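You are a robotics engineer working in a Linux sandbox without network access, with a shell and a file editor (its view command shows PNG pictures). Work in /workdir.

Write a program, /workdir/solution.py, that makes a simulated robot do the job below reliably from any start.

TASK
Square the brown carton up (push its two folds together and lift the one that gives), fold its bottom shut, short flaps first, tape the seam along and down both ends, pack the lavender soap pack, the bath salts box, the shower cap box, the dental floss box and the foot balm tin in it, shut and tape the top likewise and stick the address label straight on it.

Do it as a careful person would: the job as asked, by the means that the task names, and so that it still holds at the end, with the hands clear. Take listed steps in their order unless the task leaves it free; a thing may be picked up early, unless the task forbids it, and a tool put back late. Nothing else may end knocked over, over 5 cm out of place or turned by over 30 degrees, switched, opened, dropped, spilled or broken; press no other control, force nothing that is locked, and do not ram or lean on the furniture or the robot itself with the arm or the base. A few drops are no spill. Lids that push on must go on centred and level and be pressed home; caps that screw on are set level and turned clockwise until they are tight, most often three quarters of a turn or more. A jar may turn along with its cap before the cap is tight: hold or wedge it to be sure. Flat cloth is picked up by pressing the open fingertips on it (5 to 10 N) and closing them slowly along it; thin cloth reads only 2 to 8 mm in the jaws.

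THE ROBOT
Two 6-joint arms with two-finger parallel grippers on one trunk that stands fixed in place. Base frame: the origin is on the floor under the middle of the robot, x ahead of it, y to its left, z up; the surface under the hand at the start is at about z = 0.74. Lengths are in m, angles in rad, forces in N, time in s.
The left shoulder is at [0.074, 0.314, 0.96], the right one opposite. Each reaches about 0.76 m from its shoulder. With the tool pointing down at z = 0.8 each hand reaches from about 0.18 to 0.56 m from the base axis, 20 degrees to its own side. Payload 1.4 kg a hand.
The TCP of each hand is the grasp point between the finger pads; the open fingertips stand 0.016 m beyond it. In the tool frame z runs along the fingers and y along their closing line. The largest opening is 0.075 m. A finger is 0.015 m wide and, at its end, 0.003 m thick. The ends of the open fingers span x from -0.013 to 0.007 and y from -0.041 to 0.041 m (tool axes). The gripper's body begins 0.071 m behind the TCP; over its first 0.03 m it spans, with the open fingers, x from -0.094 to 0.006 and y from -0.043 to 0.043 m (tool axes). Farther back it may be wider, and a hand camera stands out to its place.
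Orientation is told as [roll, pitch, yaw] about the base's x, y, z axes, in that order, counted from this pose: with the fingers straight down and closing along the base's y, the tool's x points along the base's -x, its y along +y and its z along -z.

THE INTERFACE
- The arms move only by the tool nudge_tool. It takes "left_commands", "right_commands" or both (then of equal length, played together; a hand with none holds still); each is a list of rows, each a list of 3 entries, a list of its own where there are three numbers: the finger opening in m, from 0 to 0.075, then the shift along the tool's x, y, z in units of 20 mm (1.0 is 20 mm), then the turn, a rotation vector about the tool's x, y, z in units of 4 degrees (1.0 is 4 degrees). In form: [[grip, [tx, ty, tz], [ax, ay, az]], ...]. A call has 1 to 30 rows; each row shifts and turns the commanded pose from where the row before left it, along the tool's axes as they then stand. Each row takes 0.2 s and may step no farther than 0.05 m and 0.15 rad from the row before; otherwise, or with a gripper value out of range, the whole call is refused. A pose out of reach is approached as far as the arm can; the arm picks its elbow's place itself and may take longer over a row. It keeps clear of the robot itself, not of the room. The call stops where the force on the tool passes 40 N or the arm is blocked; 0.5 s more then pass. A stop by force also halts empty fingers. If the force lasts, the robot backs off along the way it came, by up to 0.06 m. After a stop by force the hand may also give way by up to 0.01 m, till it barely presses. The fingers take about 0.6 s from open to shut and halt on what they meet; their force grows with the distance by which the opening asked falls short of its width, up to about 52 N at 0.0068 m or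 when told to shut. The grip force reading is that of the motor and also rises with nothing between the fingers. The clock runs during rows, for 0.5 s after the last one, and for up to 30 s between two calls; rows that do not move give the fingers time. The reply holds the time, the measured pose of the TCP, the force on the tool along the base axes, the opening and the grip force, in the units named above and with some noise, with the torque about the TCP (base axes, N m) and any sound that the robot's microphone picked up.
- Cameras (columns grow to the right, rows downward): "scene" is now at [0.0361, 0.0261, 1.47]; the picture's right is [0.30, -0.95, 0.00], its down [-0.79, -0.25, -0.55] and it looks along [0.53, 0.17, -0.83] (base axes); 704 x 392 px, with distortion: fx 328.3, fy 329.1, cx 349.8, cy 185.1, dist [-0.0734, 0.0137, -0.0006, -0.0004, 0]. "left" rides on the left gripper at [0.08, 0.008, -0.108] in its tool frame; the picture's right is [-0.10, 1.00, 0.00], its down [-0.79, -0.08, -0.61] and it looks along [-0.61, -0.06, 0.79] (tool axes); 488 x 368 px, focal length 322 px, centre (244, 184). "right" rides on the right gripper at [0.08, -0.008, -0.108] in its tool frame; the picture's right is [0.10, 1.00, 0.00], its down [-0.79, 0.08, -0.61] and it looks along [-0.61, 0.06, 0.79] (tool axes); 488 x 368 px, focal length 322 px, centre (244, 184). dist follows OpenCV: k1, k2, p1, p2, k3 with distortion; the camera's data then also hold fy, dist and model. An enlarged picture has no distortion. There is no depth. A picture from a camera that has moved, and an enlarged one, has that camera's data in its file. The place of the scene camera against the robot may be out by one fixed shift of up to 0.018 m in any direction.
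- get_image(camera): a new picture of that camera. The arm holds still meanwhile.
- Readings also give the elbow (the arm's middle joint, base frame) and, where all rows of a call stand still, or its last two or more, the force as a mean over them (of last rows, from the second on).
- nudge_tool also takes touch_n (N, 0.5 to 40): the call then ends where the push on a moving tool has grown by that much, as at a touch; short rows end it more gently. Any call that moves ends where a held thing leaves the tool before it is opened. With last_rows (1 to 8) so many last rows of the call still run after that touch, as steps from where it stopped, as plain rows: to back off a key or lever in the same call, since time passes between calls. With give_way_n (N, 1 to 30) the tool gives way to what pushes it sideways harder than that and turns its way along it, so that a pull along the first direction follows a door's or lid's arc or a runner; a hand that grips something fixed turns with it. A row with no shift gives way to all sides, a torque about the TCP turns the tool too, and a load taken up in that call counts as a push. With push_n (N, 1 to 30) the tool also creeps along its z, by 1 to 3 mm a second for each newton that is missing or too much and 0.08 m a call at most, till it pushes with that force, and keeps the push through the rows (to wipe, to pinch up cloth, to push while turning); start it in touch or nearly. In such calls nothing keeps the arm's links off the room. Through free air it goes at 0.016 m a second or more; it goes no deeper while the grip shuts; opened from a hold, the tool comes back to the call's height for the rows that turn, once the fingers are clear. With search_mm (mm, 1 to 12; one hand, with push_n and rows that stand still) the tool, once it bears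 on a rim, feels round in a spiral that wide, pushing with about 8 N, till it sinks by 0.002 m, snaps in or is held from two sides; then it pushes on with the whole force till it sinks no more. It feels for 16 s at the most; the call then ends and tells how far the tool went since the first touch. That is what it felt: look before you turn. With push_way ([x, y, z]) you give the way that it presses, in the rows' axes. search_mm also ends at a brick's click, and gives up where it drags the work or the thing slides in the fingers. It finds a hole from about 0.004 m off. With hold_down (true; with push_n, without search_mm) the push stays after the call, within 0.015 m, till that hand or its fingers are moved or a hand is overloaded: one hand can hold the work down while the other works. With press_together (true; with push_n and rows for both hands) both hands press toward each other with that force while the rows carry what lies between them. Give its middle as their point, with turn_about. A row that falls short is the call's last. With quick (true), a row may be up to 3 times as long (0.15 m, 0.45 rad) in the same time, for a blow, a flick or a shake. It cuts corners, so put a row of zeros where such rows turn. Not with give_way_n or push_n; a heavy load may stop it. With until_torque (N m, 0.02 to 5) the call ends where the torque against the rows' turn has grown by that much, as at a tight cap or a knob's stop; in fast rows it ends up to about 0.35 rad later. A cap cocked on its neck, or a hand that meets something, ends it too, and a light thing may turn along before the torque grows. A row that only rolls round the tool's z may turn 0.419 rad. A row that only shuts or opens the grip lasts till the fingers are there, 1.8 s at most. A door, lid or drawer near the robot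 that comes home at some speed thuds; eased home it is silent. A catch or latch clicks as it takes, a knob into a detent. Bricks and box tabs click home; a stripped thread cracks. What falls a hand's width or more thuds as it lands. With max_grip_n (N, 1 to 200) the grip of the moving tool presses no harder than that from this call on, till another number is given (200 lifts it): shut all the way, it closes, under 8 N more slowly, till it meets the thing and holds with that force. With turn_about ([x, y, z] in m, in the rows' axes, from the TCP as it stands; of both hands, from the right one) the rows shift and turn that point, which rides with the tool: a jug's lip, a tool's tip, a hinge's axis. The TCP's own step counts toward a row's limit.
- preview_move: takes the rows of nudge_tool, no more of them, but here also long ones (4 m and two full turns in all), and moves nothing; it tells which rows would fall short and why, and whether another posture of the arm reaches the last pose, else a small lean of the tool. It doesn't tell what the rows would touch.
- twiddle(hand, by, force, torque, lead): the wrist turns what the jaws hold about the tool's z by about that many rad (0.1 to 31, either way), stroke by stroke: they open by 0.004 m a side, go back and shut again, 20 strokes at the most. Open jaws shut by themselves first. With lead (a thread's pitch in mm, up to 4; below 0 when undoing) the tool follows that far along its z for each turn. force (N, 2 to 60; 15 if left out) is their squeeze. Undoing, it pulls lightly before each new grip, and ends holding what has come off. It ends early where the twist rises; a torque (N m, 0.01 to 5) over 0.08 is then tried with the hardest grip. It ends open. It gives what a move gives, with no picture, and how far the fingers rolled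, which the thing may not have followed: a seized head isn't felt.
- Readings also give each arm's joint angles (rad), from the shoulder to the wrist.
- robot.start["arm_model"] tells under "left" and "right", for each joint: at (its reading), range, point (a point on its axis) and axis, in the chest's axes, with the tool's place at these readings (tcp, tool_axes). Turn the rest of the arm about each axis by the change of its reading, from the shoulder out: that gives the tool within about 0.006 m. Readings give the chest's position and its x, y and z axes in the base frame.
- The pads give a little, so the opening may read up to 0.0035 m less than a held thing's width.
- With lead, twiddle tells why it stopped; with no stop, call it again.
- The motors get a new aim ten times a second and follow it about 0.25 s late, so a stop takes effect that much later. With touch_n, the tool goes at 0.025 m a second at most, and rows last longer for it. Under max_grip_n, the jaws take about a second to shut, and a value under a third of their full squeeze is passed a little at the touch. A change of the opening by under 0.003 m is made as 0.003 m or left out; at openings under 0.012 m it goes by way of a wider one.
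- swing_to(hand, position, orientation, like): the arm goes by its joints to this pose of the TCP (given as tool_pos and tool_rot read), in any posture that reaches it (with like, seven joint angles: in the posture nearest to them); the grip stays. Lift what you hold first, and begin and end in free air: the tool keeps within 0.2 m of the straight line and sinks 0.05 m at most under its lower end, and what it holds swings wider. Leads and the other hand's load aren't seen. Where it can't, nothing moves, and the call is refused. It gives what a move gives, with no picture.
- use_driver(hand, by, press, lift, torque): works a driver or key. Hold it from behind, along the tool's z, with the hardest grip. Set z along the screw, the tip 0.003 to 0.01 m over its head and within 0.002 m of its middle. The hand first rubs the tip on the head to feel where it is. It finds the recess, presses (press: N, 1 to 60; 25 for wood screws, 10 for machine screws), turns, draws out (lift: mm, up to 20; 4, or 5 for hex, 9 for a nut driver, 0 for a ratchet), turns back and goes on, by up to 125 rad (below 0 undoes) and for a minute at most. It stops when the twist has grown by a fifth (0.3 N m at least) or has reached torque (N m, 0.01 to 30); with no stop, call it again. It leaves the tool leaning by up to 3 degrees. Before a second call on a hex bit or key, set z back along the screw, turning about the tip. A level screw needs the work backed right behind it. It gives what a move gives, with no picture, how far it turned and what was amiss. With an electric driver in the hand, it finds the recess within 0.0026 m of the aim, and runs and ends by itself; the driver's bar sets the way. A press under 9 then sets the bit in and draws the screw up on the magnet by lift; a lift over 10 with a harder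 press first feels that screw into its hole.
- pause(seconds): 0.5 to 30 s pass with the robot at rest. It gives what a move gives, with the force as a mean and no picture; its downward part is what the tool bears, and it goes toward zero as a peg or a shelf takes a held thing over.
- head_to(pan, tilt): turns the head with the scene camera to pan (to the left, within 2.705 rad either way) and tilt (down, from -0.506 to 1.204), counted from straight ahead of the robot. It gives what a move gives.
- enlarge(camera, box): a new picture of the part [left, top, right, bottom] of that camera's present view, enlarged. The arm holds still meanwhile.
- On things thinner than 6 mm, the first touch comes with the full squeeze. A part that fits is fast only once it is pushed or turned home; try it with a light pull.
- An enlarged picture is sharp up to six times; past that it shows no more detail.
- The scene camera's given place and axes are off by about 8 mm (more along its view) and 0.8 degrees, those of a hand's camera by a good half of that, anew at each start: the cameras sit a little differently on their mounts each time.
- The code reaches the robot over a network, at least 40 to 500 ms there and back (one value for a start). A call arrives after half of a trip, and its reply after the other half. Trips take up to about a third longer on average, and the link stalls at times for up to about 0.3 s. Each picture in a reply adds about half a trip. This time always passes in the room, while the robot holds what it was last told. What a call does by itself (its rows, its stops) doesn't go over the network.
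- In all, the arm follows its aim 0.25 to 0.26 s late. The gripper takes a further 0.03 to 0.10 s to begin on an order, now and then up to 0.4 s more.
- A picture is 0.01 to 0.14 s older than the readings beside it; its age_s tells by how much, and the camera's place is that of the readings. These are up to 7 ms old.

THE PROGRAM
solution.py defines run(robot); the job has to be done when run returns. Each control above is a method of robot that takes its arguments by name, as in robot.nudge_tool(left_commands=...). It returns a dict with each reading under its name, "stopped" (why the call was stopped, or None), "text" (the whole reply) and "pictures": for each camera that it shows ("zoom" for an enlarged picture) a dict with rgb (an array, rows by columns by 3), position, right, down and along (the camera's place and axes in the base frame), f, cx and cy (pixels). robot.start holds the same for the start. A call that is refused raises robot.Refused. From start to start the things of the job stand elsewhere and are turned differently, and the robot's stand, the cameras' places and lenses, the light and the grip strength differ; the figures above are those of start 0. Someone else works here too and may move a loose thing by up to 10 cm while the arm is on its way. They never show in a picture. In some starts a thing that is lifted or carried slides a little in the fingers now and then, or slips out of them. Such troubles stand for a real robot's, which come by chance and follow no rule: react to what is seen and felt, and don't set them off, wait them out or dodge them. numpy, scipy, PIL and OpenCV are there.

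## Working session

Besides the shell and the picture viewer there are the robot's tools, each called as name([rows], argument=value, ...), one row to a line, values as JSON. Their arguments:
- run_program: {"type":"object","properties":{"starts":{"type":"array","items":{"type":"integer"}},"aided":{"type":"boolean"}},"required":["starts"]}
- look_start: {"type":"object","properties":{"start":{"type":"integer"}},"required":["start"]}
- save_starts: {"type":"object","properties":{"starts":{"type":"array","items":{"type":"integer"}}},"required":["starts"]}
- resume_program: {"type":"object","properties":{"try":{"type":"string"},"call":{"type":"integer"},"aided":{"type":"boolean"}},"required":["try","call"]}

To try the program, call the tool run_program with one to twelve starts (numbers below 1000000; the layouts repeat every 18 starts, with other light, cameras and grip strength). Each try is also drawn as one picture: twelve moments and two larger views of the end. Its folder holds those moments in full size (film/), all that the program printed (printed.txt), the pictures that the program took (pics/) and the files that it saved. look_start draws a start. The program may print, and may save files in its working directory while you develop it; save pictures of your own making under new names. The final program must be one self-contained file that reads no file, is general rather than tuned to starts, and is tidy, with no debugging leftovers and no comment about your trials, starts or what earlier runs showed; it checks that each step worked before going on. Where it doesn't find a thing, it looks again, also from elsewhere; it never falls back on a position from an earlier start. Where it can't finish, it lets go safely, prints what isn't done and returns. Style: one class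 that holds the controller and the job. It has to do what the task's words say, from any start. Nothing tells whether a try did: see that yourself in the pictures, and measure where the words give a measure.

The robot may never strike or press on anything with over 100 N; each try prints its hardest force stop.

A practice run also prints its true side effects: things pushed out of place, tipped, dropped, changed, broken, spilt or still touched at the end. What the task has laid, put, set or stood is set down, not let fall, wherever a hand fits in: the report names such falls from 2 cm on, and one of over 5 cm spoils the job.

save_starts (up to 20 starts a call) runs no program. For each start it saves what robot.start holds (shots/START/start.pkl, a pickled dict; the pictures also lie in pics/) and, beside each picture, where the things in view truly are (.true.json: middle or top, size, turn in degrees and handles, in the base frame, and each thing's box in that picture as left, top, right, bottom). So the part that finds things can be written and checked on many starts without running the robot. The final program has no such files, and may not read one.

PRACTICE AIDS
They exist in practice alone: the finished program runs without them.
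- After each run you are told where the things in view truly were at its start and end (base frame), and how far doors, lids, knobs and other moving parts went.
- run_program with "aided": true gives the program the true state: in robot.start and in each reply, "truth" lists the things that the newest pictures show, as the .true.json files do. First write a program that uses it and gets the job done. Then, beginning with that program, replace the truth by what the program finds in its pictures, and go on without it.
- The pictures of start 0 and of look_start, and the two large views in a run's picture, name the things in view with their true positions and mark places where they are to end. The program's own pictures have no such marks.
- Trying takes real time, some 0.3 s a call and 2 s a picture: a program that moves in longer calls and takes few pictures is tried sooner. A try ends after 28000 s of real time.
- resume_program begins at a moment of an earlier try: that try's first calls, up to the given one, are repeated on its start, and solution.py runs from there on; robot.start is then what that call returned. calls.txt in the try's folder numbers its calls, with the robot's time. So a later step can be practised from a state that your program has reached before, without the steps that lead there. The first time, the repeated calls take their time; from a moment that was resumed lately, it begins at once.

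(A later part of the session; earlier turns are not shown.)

```bash
cd /workdir && cat src/b_motion.py
```

```text
class Packer:
    """Controls the two arms and does the packing job."""

    def __init__(self, robot):
        self.robot = robot
        self.state = dict(robot.start)
        self.random = np.random.default_rng(0)
        self.room = {'robot': [PLATE, MAST], 'table': [block((-1, -2, 0), (2, 2, TABLE))]}
        self.table, self.overview, self.rolling = None, None, None
        self.things, self.homes, self.packed, self.sizes, self.weight = {}, {}, {}, dict(GOODS), 1.0
        self.carton, self.shear, self.flaps, self.stands = None, FLAT, np.zeros((2, 4)), []
        self.opening = {hand: self.state[hand + '_grip_width'] for hand in HANDS}
        self.carried, self.held, self.load = (dict.fromkeys(HANDS) for _ in range(3))
        self.errors = {'scene': np.zeros(6), 'left': np.zeros(12), 'right': np.zeros(12)}
        self.mounts = {hand: inv(self.read_pose(hand)) @ camera_pose(self.state['pictures'][hand]) for hand in HANDS}
        self.aim, self.command, self.lead = {}, {}, {hand: np.zeros(6) for hand in HANDS}
        for hand in HANDS:
            self.restart(hand)

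    # ---------------------------------------------------------------- arm control

    def read_pose(self, hand):
        axes = Rotation.from_euler('xyz', self.state[hand + '_tool_rot']).as_matrix() @ DOWN
        return pose(self.state[hand + '_tool_pos'], axes)

    def joint_error(self, hand):
        """How far the links truly stand from what the motors read: fixed offsets and the first joint's play."""
        return self.errors[hand][:6] - vec(0.6 * self.lead[hand][0], 0, 0, 0, 0, 0)

    def joints(self, hand):
        return inverse(hand, self.read_pose(hand))[0] + self.joint_error(hand)

    def tool(self, hand):
        return forward(hand, self.joints(hand))

    def tip(self, hand):
        return apply(self.tool(hand), Z * TIP)

    def aimed(self, hand):
        return forward(hand, self.aim[hand])

    def force(self, hand, point=Z * TIP):
        """The force on a point of the tool, from how far each joint is bent away from its command."""
        q = inverse(hand, self.read_pose(hand))[0]
        points, axes, tcp, R = chain(hand, q)
        bent = q - inverse(hand, self.command[hand])[0] + self.lead[hand] + bend_for(hand, q, self.load[hand])
        levers = np.cross(axes, tcp + R @ point - points) / (STIFFNESS * FRICTION_LEAD)[:, None]
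        return np.linalg.lstsq(levers, bent / FRICTION_LEAD, rcond=None)[0]

    def restart(self, hand):
        """Takes the measured pose as the commanded one, as the robot does after a stop."""
        self.command[hand] = self.read_pose(hand)
        self.aim[hand], self.lead[hand] = self.joints(hand), np.zeros(6)

    def synchronise(self, hand):
        """Tells the robot the commanded pose outright, since rows only add to it. The hand has to be in free air."""
        T = self.command[hand]
        angles = Rotation.from_matrix(T[:3, :3] @ DOWN).as_euler('xyz')
        self.state.update(self.robot.swing_to(hand=hand, position=place(T).tolist(), orientation=angles.tolist(),
                                              like=self.state[hand + '_joint angles']))

    def rows_for(self, hand, steps):
        """Rows for steps of (joint angles, opening, force to push with), with friction and load fed forward."""
        rows = []
        for q, opening, push in steps:
            change = q - self.aim[hand]
            self.lead[hand] = np.clip(self.lead[hand] + 6 * change, -FRICTION_LEAD, FRICTION_LEAD)
            bend = bend_for(hand, q, push) + bend_for(hand, q, self.load[hand])
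            motors = q - self.joint_error(hand) + self.lead[hand] + bend
            goal = forward(hand, np.clip(motors, Q_MIN + 0.01, Q_MAX - 0.01))
            parts = []
            for T in line(self.command[hand], goal, 0.049, 0.148):
                step = inv(self.command[hand]) @ T
                parts.append([float(np.clip(opening, 0, OPEN)), (step[:3, 3] / 0.02).tolist(),
                              (rotvec(step[:3, :3]) / (4 * DEG)).tolist()])
                self.command[hand] = T
            rows.append(parts)
            self.aim[hand], self.opening[hand] = q, opening
        return rows

    def play(self, steps, **options):
        """Plays joint steps for one hand or both together."""
        count = max(map(len, steps.values()))
        parts = {hand: self.rows_for(hand, s + s[-1:] * (count - len(s))) for hand, s in steps.items()}
        self.dcheck()
        rows = {hand: [] for hand in steps}
        for k in range(count):
            longest = max(len(parts[hand][k]) for hand in steps)
            for hand in steps:
                part = parts[hand][k]
                rows[hand] += part + [[part[-1][0], [0, 0, 0], [0, 0, 0]]] * (longest - len(part))
        for first in range(0, max(map(len, rows.values())), 30):
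            commands = {hand + '_commands': r[first:first + 30] for hand, r in rows.items()}
            self.state.update(self.robot.nudge_tool(**commands, **options))
            self.dwatch()
            if self.state['stopped']:
                for hand in HANDS:
                    self.restart(hand)
                raise Trouble(f"the arm was stopped: {self.state['stopped']}")

    def steps(self, hand, poses, opening=None, push=None):
        q, margin = inverse(hand, np.array(poses))
        if margin.min() < -0.15:
            raise Trouble(f'the {hand} hand cannot reach that far')
        pushes = push if np.ndim(push) == 2 else [push] * len(q)
        return [(one, self.opening[hand] if opening is None else opening, push) for one, push in zip(q, pushes)]

    def follow(self, hand, poses, opening=None, push=None, **options):
        self.play({hand: self.steps(hand, poses, opening, push)}, **options)

    def grip(self, hand, opening, **options):
        self.follow(hand, [self.aimed(hand)] * 2, opening, **options)

    def move(self, hand, goal, step=0.02, opening=None, push=None, **options):
        """Moves one hand in a straight line."""
        self.follow(hand, line(self.aimed(hand), goal, step), opening, push, **options)

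    # ---------------------------------------------------------------- way finding

    def clearance(self, hand, q, ignore=(), opening=None, other=True, more=(), held=None):
        """Least distance of the arm at joint angles (..., 6) from the room, from more blocks and from the other arm."""
        centres, radii = arm_balls(hand, q, self.opening[hand] if opening is None else opening,
                                   self.held[hand] if held is None else held)
        centres, least = centres.astype(np.float32), np.full(centres.shape[:-2], 1.0)
        if 'tips' in ignore:
            centres, radii = np.delete(centres, FINGERTIPS, -2), np.delete(radii, FINGERTIPS)
        for name, blocks in {**self.room, 'more': more}.items():
            first = 4 if name == 'robot' else 0
            for obstacle in () if name in ignore else blocks:
                least = np.minimum(least, (block_distance(obstacle, centres[..., first:, :]) - radii[first:]).min(-1))
        guards = apply(forward(hand, q - self.errors[hand][:6]), GUARDS[:, :3])
        for obstacle in GUARDED:
            least = np.minimum(least, (block_distance(obstacle, guards) - GUARDS[:, 3]).min(-1))
        least = np.minimum(least, ball_gap(centres[..., 14:, :], radii[14:], centres[..., :8, :], radii[:8]) + 0.01)
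        if other is not False:
            mate = OTHER[hand]
            theirs = arm_balls(mate, self.aim[mate] if other is True else other, self.opening[mate], self.held[mate])
            least = np.minimum(least, ball_gap(centres, radii, *theirs) - 0.01)
        return least

    def rate(self, hand, ways, ignore=('tips',), push=None, **options):
        """How much room each of some ways (..., poses, 4, 4) leaves: to obstacles, and to joint limits (a tenth)."""
        q, margin = inverse(hand, ways)
        room = np.minimum(margin / 10, self.clearance(hand, q, ignore, **options))
        if push is not None:
            q = q + bend_for(hand, q, push)
            limits = np.minimum(q - Q_MIN, Q_MAX - q).min(-1) / 10
            options.update(more=(), held=np.empty((0, 4)))
            room = np.minimum(np.minimum(room, limits), self.clearance(hand, q, set(self.room) - {'robot'}, **options))
        return room.min(-1)

    def free_space(self, points, ignore=()):
        """How far points (..., poses, n, 3) stay from the things on the table."""
        return np.min([block_distance(obstacle, points).min((-1, -2)) for name, blocks in self.room.items()
                       for obstacle in blocks if name != 'table' and name not in ignore], 0)

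    def search(self, rating, ranges, enough=-np.inf):
        """The numbers within their ranges that rate best, and that rate. It tries anew while that is not enough.

        Clouds of random trials move toward their best members and shrink; the worse half is dropped now and then.
        """
        low, high = np.array(ranges, float).T
        best, best_rate = None, -np.inf

        def rated(trials):
            nonlocal best, best_rate
            numbers = low + trials.reshape(-1, len(low)) * (high - low)
            rates = rating(*numbers.T[..., None])
            if rates.max() > best_rate:
                best, best_rate = numbers[rates.argmax()], rates.max()
            return rates.reshape(trials.shape[:-1])

        for _ in range(3):
            trials = self.random.random((3, 192, len(low)))
            middles = np.vstack(trials)[np.argsort(-np.concatenate([rated(part) for part in trials]))[:12], None]
            spreads = np.full(middles.shape, 0.18)
            for k in range(6 + len(low)):
                size = 192 // len(middles)
                trials = np.clip(middles + spreads * self.random.normal(size=(len(middles), size, len(low))), 0, 1)
                rates = rated(trials)
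                elite = np.take_along_axis(trials, np.argsort(-rates)[:, :size // 5, None], 1)
                weights = np.log((size // 5 + 0.5) / np.arange(1, size // 5 + 1))[None]
                weights /= weights.sum()
                spreads = np.sqrt(0.6 * spreads ** 2 + 0.4 * weights @ (elite - middles) ** 2)
                middles = weights @ elite
                if (k + 1) % (2 + len(low) // 6) == 0:
                    kept = np.argsort(-rates.max(1))[:max(len(middles) // 2, 1)]
                    middles, spreads = middles[kept], spreads[kept]
            if best_rate >= enough:
                break
        return best, best_rate

    def demand(self, rate, purpose):
        if rate < -0.006:
            raise Trouble(f'there is no room to {purpose}')

    def plan(self, hand, goal, ignore=(), gap=0.025):
        """A way through joint space that keeps clear of everything (two trees grown toward each other)."""
        start = self.aim[hand]
        ends = np.array([start, goal])
        end_gaps = np.minimum(self.clearance(hand, ends, ignore), gap) - 0.002
        weights = vec(1, 1, 0.8, 0.5, 0.4, 0.3)

        def free(a, b):
            count = int(np.abs((b - a) * weights).max() / 0.02) + 2
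            q = np.linspace(a, b, count)
            away = np.abs((q[:, None] - ends) * weights).max(-1)
            needed = np.minimum((end_gaps + 0.08 * away).min(-1), gap)
            return all((self.clearance(hand, q[i::3], ignore) >= needed[i::3]).all() for i in range(min(3, count)))

        if free(start, goal):
            return [start, goal]
        trees = [([start], [None]), ([goal], [None])]
        low = np.maximum(ends.min(0) - 0.9, Q_MIN + vec(.1, .1, .5, .1, .1, .1))
        high = np.minimum(ends.max(0) + 0.9, Q_MAX - 0.1)

        def nearest(tree, q):
            return int(np.linalg.norm((np.array(tree[0]) - q) * weights, axis=1).argmin())

        def branch(tree, i):
            return [] if i is None else branch(tree, tree[1][i]) + [tree[0][i]]

        for attempt in range(1500):
            tree, mate = trees[attempt % 2], trees[1 - attempt % 2]
            wish = self.random.uniform(low, high)
            i = nearest(tree, wish)
            reach = wish - tree[0][i]
            new = tree[0][i] + reach * min(1, self.random.uniform(0.05, 0.4) / np.linalg.norm(reach * weights))
            if not free(tree[0][i], new):
                continue
            tree[0].append(new)
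            tree[1].append(i)
            j = nearest(mate, new)
            if free(new, mate[0][j]):
                way = branch(tree, len(tree[0]) - 1) + branch(mate, j)[::-1]
                way = way[::-1] if attempt % 2 else way
                for _ in range(25):
                    if len(way) > 2:
                        a, b = sorted(self.random.choice(len(way) - 1, 2, replace=False))
                        p, q = (way[k] + (way[k + 1] - way[k]) * self.random.random() for k in (a, b))
                        if free(p, q):
                            way = way[:a + 1] + [p, q] + way[b + 1:]
                return way
        if gap < 0.005:
            raise Trouble(f'there is no free way for the {hand} arm')
        return self.plan(hand, goal, ignore, gap / 2)

    def travel(self, hand, goal, opening=None, ignore=(), pace=1.0):
        """Takes the hand to a pose through free air."""
        q, margin = inverse(hand, goal)
        if margin < 0:
            raise Trouble(f'the {hand} hand cannot reach that far')
        opening = self.opening[hand] if opening is None else opening
        for _ in range(3):
            self.opening[hand] = max(opening, self.opening[hand])
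            self.room['carton'] = self.panels()
            try:
                way = self.plan(hand, q, ignore)
            finally:
                del self.room['carton']
            fine = np.vstack([np.linspace(a, b, 40) for a, b in zip(way, way[1:])])
            _, _, tcp, R = chain(hand, fine)
            rows = np.r_[0, np.cumsum(np.maximum(np.linalg.norm(np.diff(tcp, axis=0), axis=1) / 0.04,
                                                 np.linalg.norm(np.diff(R, axis=0), axis=(1, 2)) / 0.18))] / pace
            marks = rows[-1] - np.r_[np.linspace(rows[-1], 1, int(rows[-1]) + 1)[1:], 0.4, 0.1, 0]
            path = np.column_stack([np.interp(marks, rows, column) for column in fine.T])
            self.play({hand: [(one, opening, None) for one in path]})
            miss = np.abs((self.joints(hand) - q) / FRICTION_LEAD).max()
            print('~', r1((self.joints(hand) - q) / FRICTION_LEAD, 1), end='') if miss > 2.5 else 0
            if miss < 9:
                if miss > 3.5:
                    with suppress(self.robot.Refused):
                        self.synchronise(hand)
                    print('~~', r1((self.joints(hand) - q) / FRICTION_LEAD, 1), end='')
                return
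            print('?desync', hand, r1(self.joints(hand) - q))
            self.restart(hand)
            self.synchronise(hand)
        raise Trouble(f'the {hand} arm does not follow its command')
```

```bash
cd /workdir && sed -n 338,346p src/a_head.py && cat src/c_finding.py src/c_vision.py
```

```text
# How far the hand may lean along a flap before its body meets the flap's edge.
SKEWS = (-26, 63)
# The grips by which the carton can be dragged: a hand, a long wall, and the place, side and skew on its flap.
DRAGGERS = [(hand, wall) for hand in HANDS for wall in (FRONT, BACK)]
DRAG_GRIPS = vec(*np.meshgrid(np.linspace(-0.08, 0.08, 7), (-1, 1), np.linspace(*SKEWS, 8))).reshape(-1, 3)



    # ---------------------------------------------------------------- finding things

    def fit_room(self, picture):
        """The workplace's frame that fits the lines in a picture best, and how well (1 is perfect)."""
        logs = np.log(cv2.GaussianBlur(picture['rgb'], (0, 0), 1.2) + 4)
        signs = np.dstack([logs.mean(2) / 0.5, (logs[..., 0] - logs[..., 2]) / 0.1])
        signs[picture['clear'] < 1] = np.nan
        grid = np.arange(-1.2, 1.2, 0.005)
        plan = sample(signs, project(picture, vec(grid[:, None], grid, TABLE)), np.nan)
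        points, outward, kinds = np.hstack([np.broadcast_arrays(np.linspace(a, b, count), 1j * (a - b) / abs(a - b), kind)
                                            for a, b, count, kind in TABLE_LINES])

        def beside(x, y, yaw, gap):
            cells = (x + 1j * y + np.exp(1j * yaw * DEG) * (points + gap * outward)) / 0.005 + 240.5 + 240.5j
            return plan[(*(np.clip(part, 0, 479).astype(int) for part in (cells.real, cells.imag)), kinds.real.astype(int))]

        def rating(*frame, gaps=(0.006, 0.016)):
            steps = [beside(*frame, gap) - beside(*frame, -gap) for gap in gaps]
            return np.nan_to_num(np.clip(steps, -1, 1)).mean((0, -1))

        frames = vec(*np.meshgrid(np.arange(0.2, 0.8, 0.02), np.arange(-0.5, 0.5, 0.02), np.arange(-60, 61, 4)))
        rates = np.array([rating(*part.reshape(-1, 3).T[..., None], gaps=[0.02]) for part in frames])
        likely, leeway = frames.reshape(-1, 3)[np.argsort(-rates.ravel())[:4]], vec(0.03, 0.03, 5)
        frame, rate = max((self.search(rating, np.c_[one - leeway, one + leeway]) for one in likely), key=lambda fit: fit[1])
        return flat_pose(*frame), rate / max(np.isfinite(beside(*frame, 0.016) - beside(*frame, -0.016)).mean(), 0.65)

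    def on_table(self, points):
        """How far points lie within the table's open edges."""
        x, y, _ = np.moveaxis(apply(inv(self.table), points), -1, 0)
        return np.minimum(x - TABLE_FRONT, TABLE_LEFT - y)

    def locate(self, name, picture, shape=None):
        """The pose of a thing on the table, or None. Goods that have been gripped may have fallen onto another face."""
        if name not in GOODS:
            misfit, T = self.match(name, picture, LOOKS[name][3] if shape is None else shape)
        else:
            sizes = [self.sizes[name]] + [GOODS[name][k] for k in ([0, 1, 2], [0, 2, 1], [1, 2, 0]) if name in self.homes]
            fits = [self.match(name, picture, hull_of(name, size)) for size in sizes]
            best = np.argmin([misfit * (1.4 if k else 1) for k, (misfit, _) in enumerate(fits)])
            misfit, T = fits[best]
            if misfit < 0.06:
                self.sizes[name] = sizes[best]
            if best: print('?face', name, r1(sizes[best]), r1([f[0] for f in fits]))
        self.misfit = misfit
        return T if misfit < 0.06 else None

    def match(self, name, picture, shape):
        """The misfit and the pose with which a shape (points of its hull) best covers a patch of a thing's colour."""
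        hue, spread, levels, _ = LOOKS[name]
        hues, saturation, light = colours(picture['rgb'])
        rows, columns = np.indices(light.shape)
        ground, spots = (on_level(picture, vec(columns, rows), TABLE + z) for z in (0, shape[:, 2].max()))
        inside = (np.maximum(self.on_table(ground), self.on_table(spots)) > -0.04) & (picture['clear'] > 0)
        inside &= block_distance(self.room['furniture'][0], spots) > -0.06
        inside &= apply(inv(self.table), spots)[..., 0] < TABLE_BACK + 0.06
        if name == 'label':
            strength = np.exp(light - np.median(light[inside & (saturation < 0.25)])) * (saturation < 0.3)
        else:
            strength = saturation * (np.abs(wrap(hues - hue)) < spread) * ((saturation < 0.78) | (name != 'carton'))
        area, fits = cv2.contourArea(cv2.convexHull(shape[:, :2].astype(np.float32))), []
        link = int(picture['f'] * (0.06 if name == 'gun' else 0.006) / (picture['pose'][2, 3] - TABLE)) + 1
        for level in levels:
            mask = cv2.morphologyEx((inside & (strength > level)).astype(np.uint8), cv2.MORPH_OPEN, np.ones((3, 3)))
            count, groups, stats, _ = cv2.connectedComponentsWithStats(cv2.dilate(mask, np.ones((link, link))))
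            for group in 1 + np.argsort(-stats[1:, cv2.CC_STAT_AREA])[:8]:
                pixels = cv2.convexHull(cv2.findNonZero(mask * (groups == group)))[:, 0]
                covered = cv2.contourArea(spots[pixels[:, 1], pixels[:, 0], :2].astype(np.float32))
                if 0.3 < covered / area < 3.5:
                    T, misfit, plain = fit_hull(picture, pixels.astype(float), shape)
                    fits.append((misfit / np.sqrt(area) + 0.03 * (1 - plain), T))
        misfit, T = min(fits, key=lambda fit: fit[0], default=(1, None))
        return misfit, T if T is None else self.right_way_round(name, picture, light, T)

    def right_way_round(self, name, picture, light, T):
        """Turns a pose round where the dark mark lies at the other end: the carton's slots, the label's feeder."""
        if name == 'carton':
            marks = vec(np.linspace(-0.047, -0.023, 25)[:, None], np.r_[-0.115:-0.06:0.005, 0.06:0.115:0.005], 0.008)
        elif name == 'label':
            marks = vec(np.linspace(-0.046, -0.034, 7)[:, None], np.linspace(-0.025, 0.025, 40), FEEDER_TOP)
        else:
            return T

        def mark(T):
            pixels = project(picture, apply(T, marks))
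            values = np.where(sample(picture['clear'], pixels) > 0.99, sample(light, pixels), np.nan)
            if name == 'label':
                return np.nan_to_num(np.abs(np.diff(values))).mean()
            return np.nan_to_num(values[:-10] + values[10:] - 2 * values[5:-5]).mean(1).max()

        return max(T, T @ spun(Z, 180), key=mark)

    def put(self, name, T):
        self.things[name] = T
        if name == 'carton':
            self.carton = lying(*T[:2, 3], yaw_of(T))
        else:
            self.room[name] = placed(T, SHAPES.get(name) or [box_of(self.sizes[name])])

    def views(self, name):
        """Pictures in which to look for a thing: where it was, then all over the table, then from the hands."""
        spots = apply(self.table, vec(-0.08, vec(-0.2, 0.2, -0.6), 0))
        if name in self.things:
            yield self.scene_picture(place(self.things[name]), 0.24 if name in ('carton', 'gun') else 0.15)
            spots = np.vstack([place(self.things[name]), spots])
        self.park(*HANDS)
        for spot in spots:
            yield self.scene_picture(spot, 0.28)
        for spot in spots:
            hand = 'left' if spot[1] > 0 else 'right'
            for q in self.viewpoints(hand, spot, 2):
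                self.travel(hand, forward(hand, q))
                yield self.hand_picture(hand)
            self.park(hand)

    def find(self, name):
        """The pose of a thing on the table, from new pictures."""
        for picture in self.views(name):
            T = self.locate(name, picture)
            if T is not None:
                self.put(name, T)
                self.dfound(name, picture)
                return T
        raise Trouble(f'the {name} is nowhere to be seen')

    def still_there(self, name, hand):
        """Takes a close look from the hand that is about to take a thing, and tells whether it lies as expected."""
        part, offset = ('handle', moved(-0.088, HANDLE_Y, 0)) if name == 'gun' else (name, np.eye(4))
        before, size, picture = self.things[name] @ offset, self.sizes.get(name, Y), self.hand_picture(hand)
        T = self.locate(part, picture)
        if T is not None and self.sizes.get(name, Y) is size:
            turn = wrap(yaw_of(T) - yaw_of(before), 1 if size[0] == size[1] else 180)
            if np.linalg.norm(place(T) - place(before)) < 0.03 and abs(turn) < 12:
                self.put(name, flat_pose(*T[:2, 3], yaw_of(before) + turn) @ inv(offset))
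                self.dfound(name, picture)
                return True
        print('?still', name, T is not None and r1(place(T) - place(before)), self.misfit)
        self.park(hand)
        self.find(name)
        return False

    def find_room(self):
        table, rate = self.fit_room(self.scene_picture())
        print('!room', r1(table[:2, 3]), r1([yaw_of(table), rate * 100], 1))
        if rate > 0.55:
            self.table, self.room['furniture'] = table, placed(table, FURNITURE)
        return rate > 0.55

    def look_round(self):
        """Finds the workplace, calibrates arms and cameras, and finds all the things of the job."""
        self.park(*HANDS)
        for pan in (self.state['head pan, tilt'][0], 0, -0.8, 0.8):
            self.turn_head(pan)
            if self.find_room():
                break
        else:
            raise Trouble('the table is nowhere to be seen')
        x, y, _ = apply(self.table, (-0.08, -0.19, 0))
        self.turn_head(np.arctan2(y, x))
        self.room['unknown'] = [block((TABLE_FRONT, -1, 0), (1, TABLE_LEFT, 0.08), self.table)]
        for _ in range(3):
            self.find('carton')
            if self.calibrate():
                break
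        else:
            raise Trouble('the cameras do not agree on where the carton is')
        self.find_room()
        pictures = [self.scene_picture(apply(self.table, (x, y, 0)), 0.27) for x, y in ((-0.15, 0.17), (0, -0.5))]
        for name in THINGS:
            T = self.locate(name, pictures[name not in GOODS])
            if T is not None:
                self.put(name, T)
            self.find(name) if T is None else self.dfound(name, pictures[name not in GOODS])
        del self.room['unknown']

    # ---------------------------------------------------------------- pictures

    def camera_of(self, picture, errors=None):
        """Where a picture's camera truly was, given the errors of the joints and of the mounts."""
        errors, hand = self.errors if errors is None else errors, picture['hand']
        if hand is None:
            T = picture['given']
            return pose(T[:3, 3] + errors['scene'][:3], from_rotvec(errors['scene'][3:]) @ T[:3, :3])
        mount = pose(errors[hand][6:9], from_rotvec(errors[hand][9:]))
        return forward(hand, picture['joints'] + errors[hand][:6]) @ picture['given'] @ mount

    def prepare(self, raw, hand):
        picture = {key: raw[key] for key in ('f', 'cx', 'cy')}
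        rgb = raw['rgb'].astype(np.float32)
        picture.update(rgb=rgb, hand=hand, given=camera_pose(raw), card=card_map(rgb), warm=rgb[..., 0] - rgb[..., 2])
        if hand:
            picture['joints'] = self.joints(hand) - self.errors[hand][:6]
            picture['given'] = inv(self.read_pose(hand)) @ picture['given']
        picture['pose'] = self.camera_of(picture)
        clear = np.pad(np.ones(np.array(rgb.shape[:2]) - 2, np.float32), 1)
        for arm in HANDS:
            centres, radii = arm_balls(arm, self.joints(arm), self.state[arm + '_grip_width'], self.held[arm])
            seen = apply(inv(picture['pose']), centres)
            margin = np.where(seen[:, 2] < 0.2, 0.008 - 0.9 * radii, 0.005) if arm == hand else 0.009
            sizes = (radii + margin) * np.linalg.norm(seen, axis=1) / seen[:, 2] ** 2
            discs = project(picture, centres)[:, None] + picture['f'] * sizes[:, None, None] * ring(0, 0, 0, 1, 12)[:, :2]
            groups = [range(0, 4), range(4, 10), range(10, 14), range(14, 17), range(17, 20)] * (arm != hand)
            groups += [range(20, 28), range(28, 41), range(41, 54)] + [[i] for i in range(54, len(radii))]
            for group in groups:
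                group = [i for i in group if seen[i, 2] > max(radii[i], 0.45 * np.linalg.norm(seen[i]))]
                if group:
                    hull = cv2.convexHull(np.clip(discs[group].reshape(-1, 2), -9999, 9999).astype(np.int32))
                    cv2.fillConvexPoly(clear, hull, 0)
        if hand is None:
            cv2.fillConvexPoly(clear, cv2.convexHull(project(picture, corners_of([PLATE])).astype(np.int32)), 0)
        picture['clear'] = clear
        return picture

    def hand_picture(self, hand):
        self.state.update(self.robot.get_image(camera=hand))
        return self.prepare(self.state['pictures'][hand], hand)

    def turn_head(self, pan):
        self.state.update(self.robot.head_to(pan=float(pan), tilt=1.0))
        raw = self.robot.get_image(camera='scene')['pictures']['scene']
        self.overview = self.prepare(raw, None)

    def scene_picture(self, point=None, radius=0.25):
        """An undistorted picture of the scene camera: all of it, or what lies round a point."""
        size = vec(*self.overview['rgb'].shape[1::-1])
        middle, half = size / 2, size / 2
        if point is not None:
            distance = np.linalg.norm(point - self.overview['pose'][:3, 3])
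            half = np.minimum(self.overview['f'] * radius / distance * vec(1.3, 1), half)
            middle = np.clip(project(self.overview, point), half, size - half)
        box = [int(v) for v in np.r_[middle - half, middle + half]]
        self.state.update(self.robot.enlarge(camera='scene', box=box))
        return self.prepare(self.state['pictures']['zoom'], None)

    def fit_outline(self, pictures, model, x, spread, reaches, cameras=None, first=None):
        """Fits x so that the outline of the blocks model(x) lies on the edges of card in the pictures.

        spread is the expected error of x; first may be a better x to begin with.
        Gives x and, for each picture, the share of the outline that was found.
        """
        guess, spread = np.array(x, float), np.array(spread, float)
        scaled, shares = ((guess if first is None else first) - guess) / spread, [0] * len(pictures)

        def views(x):
            return [{**p, 'pose': cameras(p, x)} for p in pictures] if cameras else pictures

        for reach in reaches:
            x = guess + scaled * spread
            blocks, found = model(x), []
            for k, picture in enumerate(views(x)):
                numbers, points, normals, pixels = outline(picture, blocks)
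                offsets, good = find_edges(picture, pixels, normals, reach)
                visible = sample(picture['clear'], pixels[:, None] + normals[:, None] * vec(-4, 4)[:, None]).min(1)
                shares[k] = (good & (np.abs(offsets) < 2)).sum() / max((visible > 0.99).sum(), 20)
                found.append([a[good] for a in (numbers, points, normals, pixels + normals * offsets[:, None])])
            width = max(1.0, reach / 4)

            def residuals(scaled):
                x = guess + scaled * spread
                frames, parts = np.array([T for T, _ in model(x)]), [scaled]
                for picture, (numbers, points, normals, targets) in zip(views(x), found):
                    world = np.einsum('nij,nj->ni', frames[numbers, :3, :3], points) + frames[numbers, :3, 3]
                    miss = ((project(picture, world) - targets) * normals).sum(1) / width
                    parts.append(0.4 * np.sign(miss) * np.sqrt(np.log1p(miss ** 2)))
                return np.concatenate(parts)

            scaled = least_squares(residuals, scaled, max_nfev=8, diff_step=None).x
        return guess + scaled * spread, shares

    def survey(self, pictures, shift=(0.01, 0.01, 0), turn=(0, 0, 4), shear=0, flaps=0, reaches=(20, 12, 6, 3, 3)):
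        """Corrects the carton's place, turn (base axes), shear and flaps, each known to within the given spread.

        Gives for each picture the share of the carton's outline that it shows.
        """
        spread = np.r_[shift, turn, shear, (np.zeros((2, 4)) + flaps).ravel()]
        free, known = spread > 0, np.r_[np.zeros(6), self.shear, self.flaps.ravel()]

        def state(x):
            full = known.copy()
            full[free] = x
            frame = pose(place(self.carton) + full[:3], from_rotvec(full[3:6] * DEG) @ self.carton[:3, :3])
            return frame, full[6], full[7:].reshape(2, 4)

        def model(x):
            frame, *shape = state(x)
            return placed(frame, carton_panels(*shape))

        x, shares = self.fit_outline(pictures, model, known[free], spread[free], reaches)
        self.carton, self.shear, self.flaps = state(x)
        print('!survey', r1(place(self.carton)), r1([yaw_of(self.carton), self.shear], 1), r1(self.flaps, 1), r1(shares, 100),'front',r1(place(self.carton@wall_frame(self.shear,0)@moved(0,-CARD/2,0))))
        return shares

    def confirm(self):
        """Makes sure that the carton is still where it is thought to be."""
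        before = self.carton
        share, = self.survey([self.scene_picture(place(self.carton), 0.24)], (0.006, 0.006, 0), (0, 0, 3))
        if share < 0.55:
            self.carton = before
            raise Trouble('the carton has been moved')

    # ---------------------------------------------------------------- calibration

    def looking(self, hand, point, azimuth, tilt, spin, distance):
        """The tool pose from which the hand's camera sees a point above the fingers, looking in a given way."""
        camera = pose(point) @ leaning(azimuth, tilt, spin) @ moved(0, 0, TIP - distance) @ spun(X, -14)
        return camera @ inv(self.mounts[hand])

    def viewpoints(self, hand, point, count, tilt=50):
        """Well spread joint angles from which the hand's camera sees a point above the fingers."""
        draw = self.random.uniform((-130, 0, 0, 0.34), (130, tilt, 360, 0.44), (600, 4)).T
        q, margin = inverse(hand, self.looking(hand, point, *draw))
        q = q[margin > 0.15]
        q = q[self.clearance(hand, q, more=self.panels()) > 0.05]
        chosen = [self.aim[hand]]
        while len(chosen) <= min(count, len(q)):
            chosen.append(q[np.linalg.norm((q[:, None] - chosen) * vec(2, 2, 2, 1, 1, 0.6), axis=2).min(1).argmax()])
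        return sorted(chosen[1:], key=lambda one: one[5])

    def rough_errors(self, hand, pictures):
        """The joint errors with which the flat carton's outline best parts card from table in a hand's pictures."""
        half, gaps = LOOKS['carton'][3].max(0) * (1, 1, 0), vec(0.008, 0.02, 0.04)[:, None] * (1, 1, 0)
        foot = flat_pose(*self.carton[:2, 3], yaw_of(self.carton), TABLE + 0.008)
        inner, outer = (np.vstack([rim_of(foot, half + sign * gap) for gap in gaps]) for sign in (-1, 1))

        def rating(*errors):
            errors, total = np.hstack(errors), 0
            for picture in (picture for picture in pictures if picture['hand'] == hand):
                to_camera = inv(forward(hand, picture['joints'] + errors) @ picture['given'])
                card = np.where(picture['clear'] > 0, picture['card'], np.nan)
                within, beyond = (sample(card, project({**picture, 'pose': np.eye(4)}, apply(to_camera, points)), np.nan)
                                  for points in (inner, outer))
                total += np.nan_to_num(within - beyond).mean(1)
            return total - 0.01 * ((errors / ARM_ERRORS[:6]) ** 2).sum(1)

        return self.search(rating, np.outer(ARM_ERRORS[:6], (-3, 3)))[0]

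    def calibrate(self):
        """Finds the errors of the joints and of the cameras from pictures of the flat carton. Tells whether they agree."""
        middle, panels = place(self.carton), carton_panels(FLAT)
        pictures = [self.scene_picture(middle, 0.24)]
        for hand in HANDS:
            for q in self.viewpoints(hand, middle, 6):
                self.travel(hand, forward(hand, q))
                pictures.append(self.hand_picture(hand))
            self.park(hand)
        pictures.append(self.scene_picture(middle, 0.24))

        def errors(x):
            return {'scene': x[3:9], 'left': x[9:21], 'right': x[21:33]}

        def model(x):
            return placed(lying(*x[:3]), panels)

        guess = np.r_[middle[:2], yaw_of(self.carton), np.zeros(30)]
        first = np.concatenate([guess[:3], self.errors['scene']] + [np.r_[self.rough_errors(hand, pictures), np.zeros(6)] for hand in HANDS])
        x, shares = self.fit_outline(pictures, model, guess, np.r_[0.03, 0.03, 3, [0.008] * 6, ARM_ERRORS, ARM_ERRORS],
                                     (24, 16, 10, 6, 4, 3), lambda p, x: self.camera_of(p, errors(x)), first)
        print('!cal', r1(shares, 100), r1(x[:2]), round(x[2], 1), r1(x[3:]))
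        for hand in HANDS:
            self.aim[hand] = self.aim[hand] + errors(x)[hand][:6] - self.errors[hand][:6]
        self.carton, self.errors = lying(*x[:3]), errors(x)
        self.overview['pose'] = self.camera_of(self.overview)
        agreeing = [picture['hand'] for picture, share in zip(pictures, shares) if share > 0.6]
        return agreeing.count(None) == 2 and min(map(agreeing.count, HANDS)) >= 3

    def park(self, *hands):
        for hand in hands:
            rest = moved(0.25, 0.42 * SIDE[hand], 1.0) @ leaning(25 * SIDE[hand], 5)
            if np.linalg.norm(place(self.aimed(hand)) - place(rest)) > 0.02:
                self.travel(hand, rest)
                self.synchronise(hand)

    def look_over(self, shear=0, flaps=0):
        """Takes both arms out of the view and finds the standing carton anew: near where it was, else anywhere."""
        self.park(*HANDS)
        before, foot = (self.carton, self.shear, self.flaps), flat_pose(*self.carton[:2, 3], 0)
        shape = apply(inv(foot), corners_of(self.panels()))
        for attempt in range(3):
            picture = self.scene_picture(place(self.carton), 0.24 + 0.06 * attempt)
            T = self.locate('carton', picture, shape) if attempt else foot
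            if T is not None:
                self.carton = flat_pose(*T[:2, 3], wrap(yaw_of(T), 180)) @ inv(foot) @ self.carton
                share, = self.survey([picture], (0.012, 0.012, 0), (0, 0, 5), shear,
                                     [np.zeros(4) + flaps, np.zeros(4)], (30, 20, 12, 6, 3, 3))
                self.rep('seen',0)
                if share > 0.7:
                    return
            print('?look again', self.misfit)
            self.carton, self.shear, self.flaps = before
        raise Trouble('the carton does not stand as it should')
```

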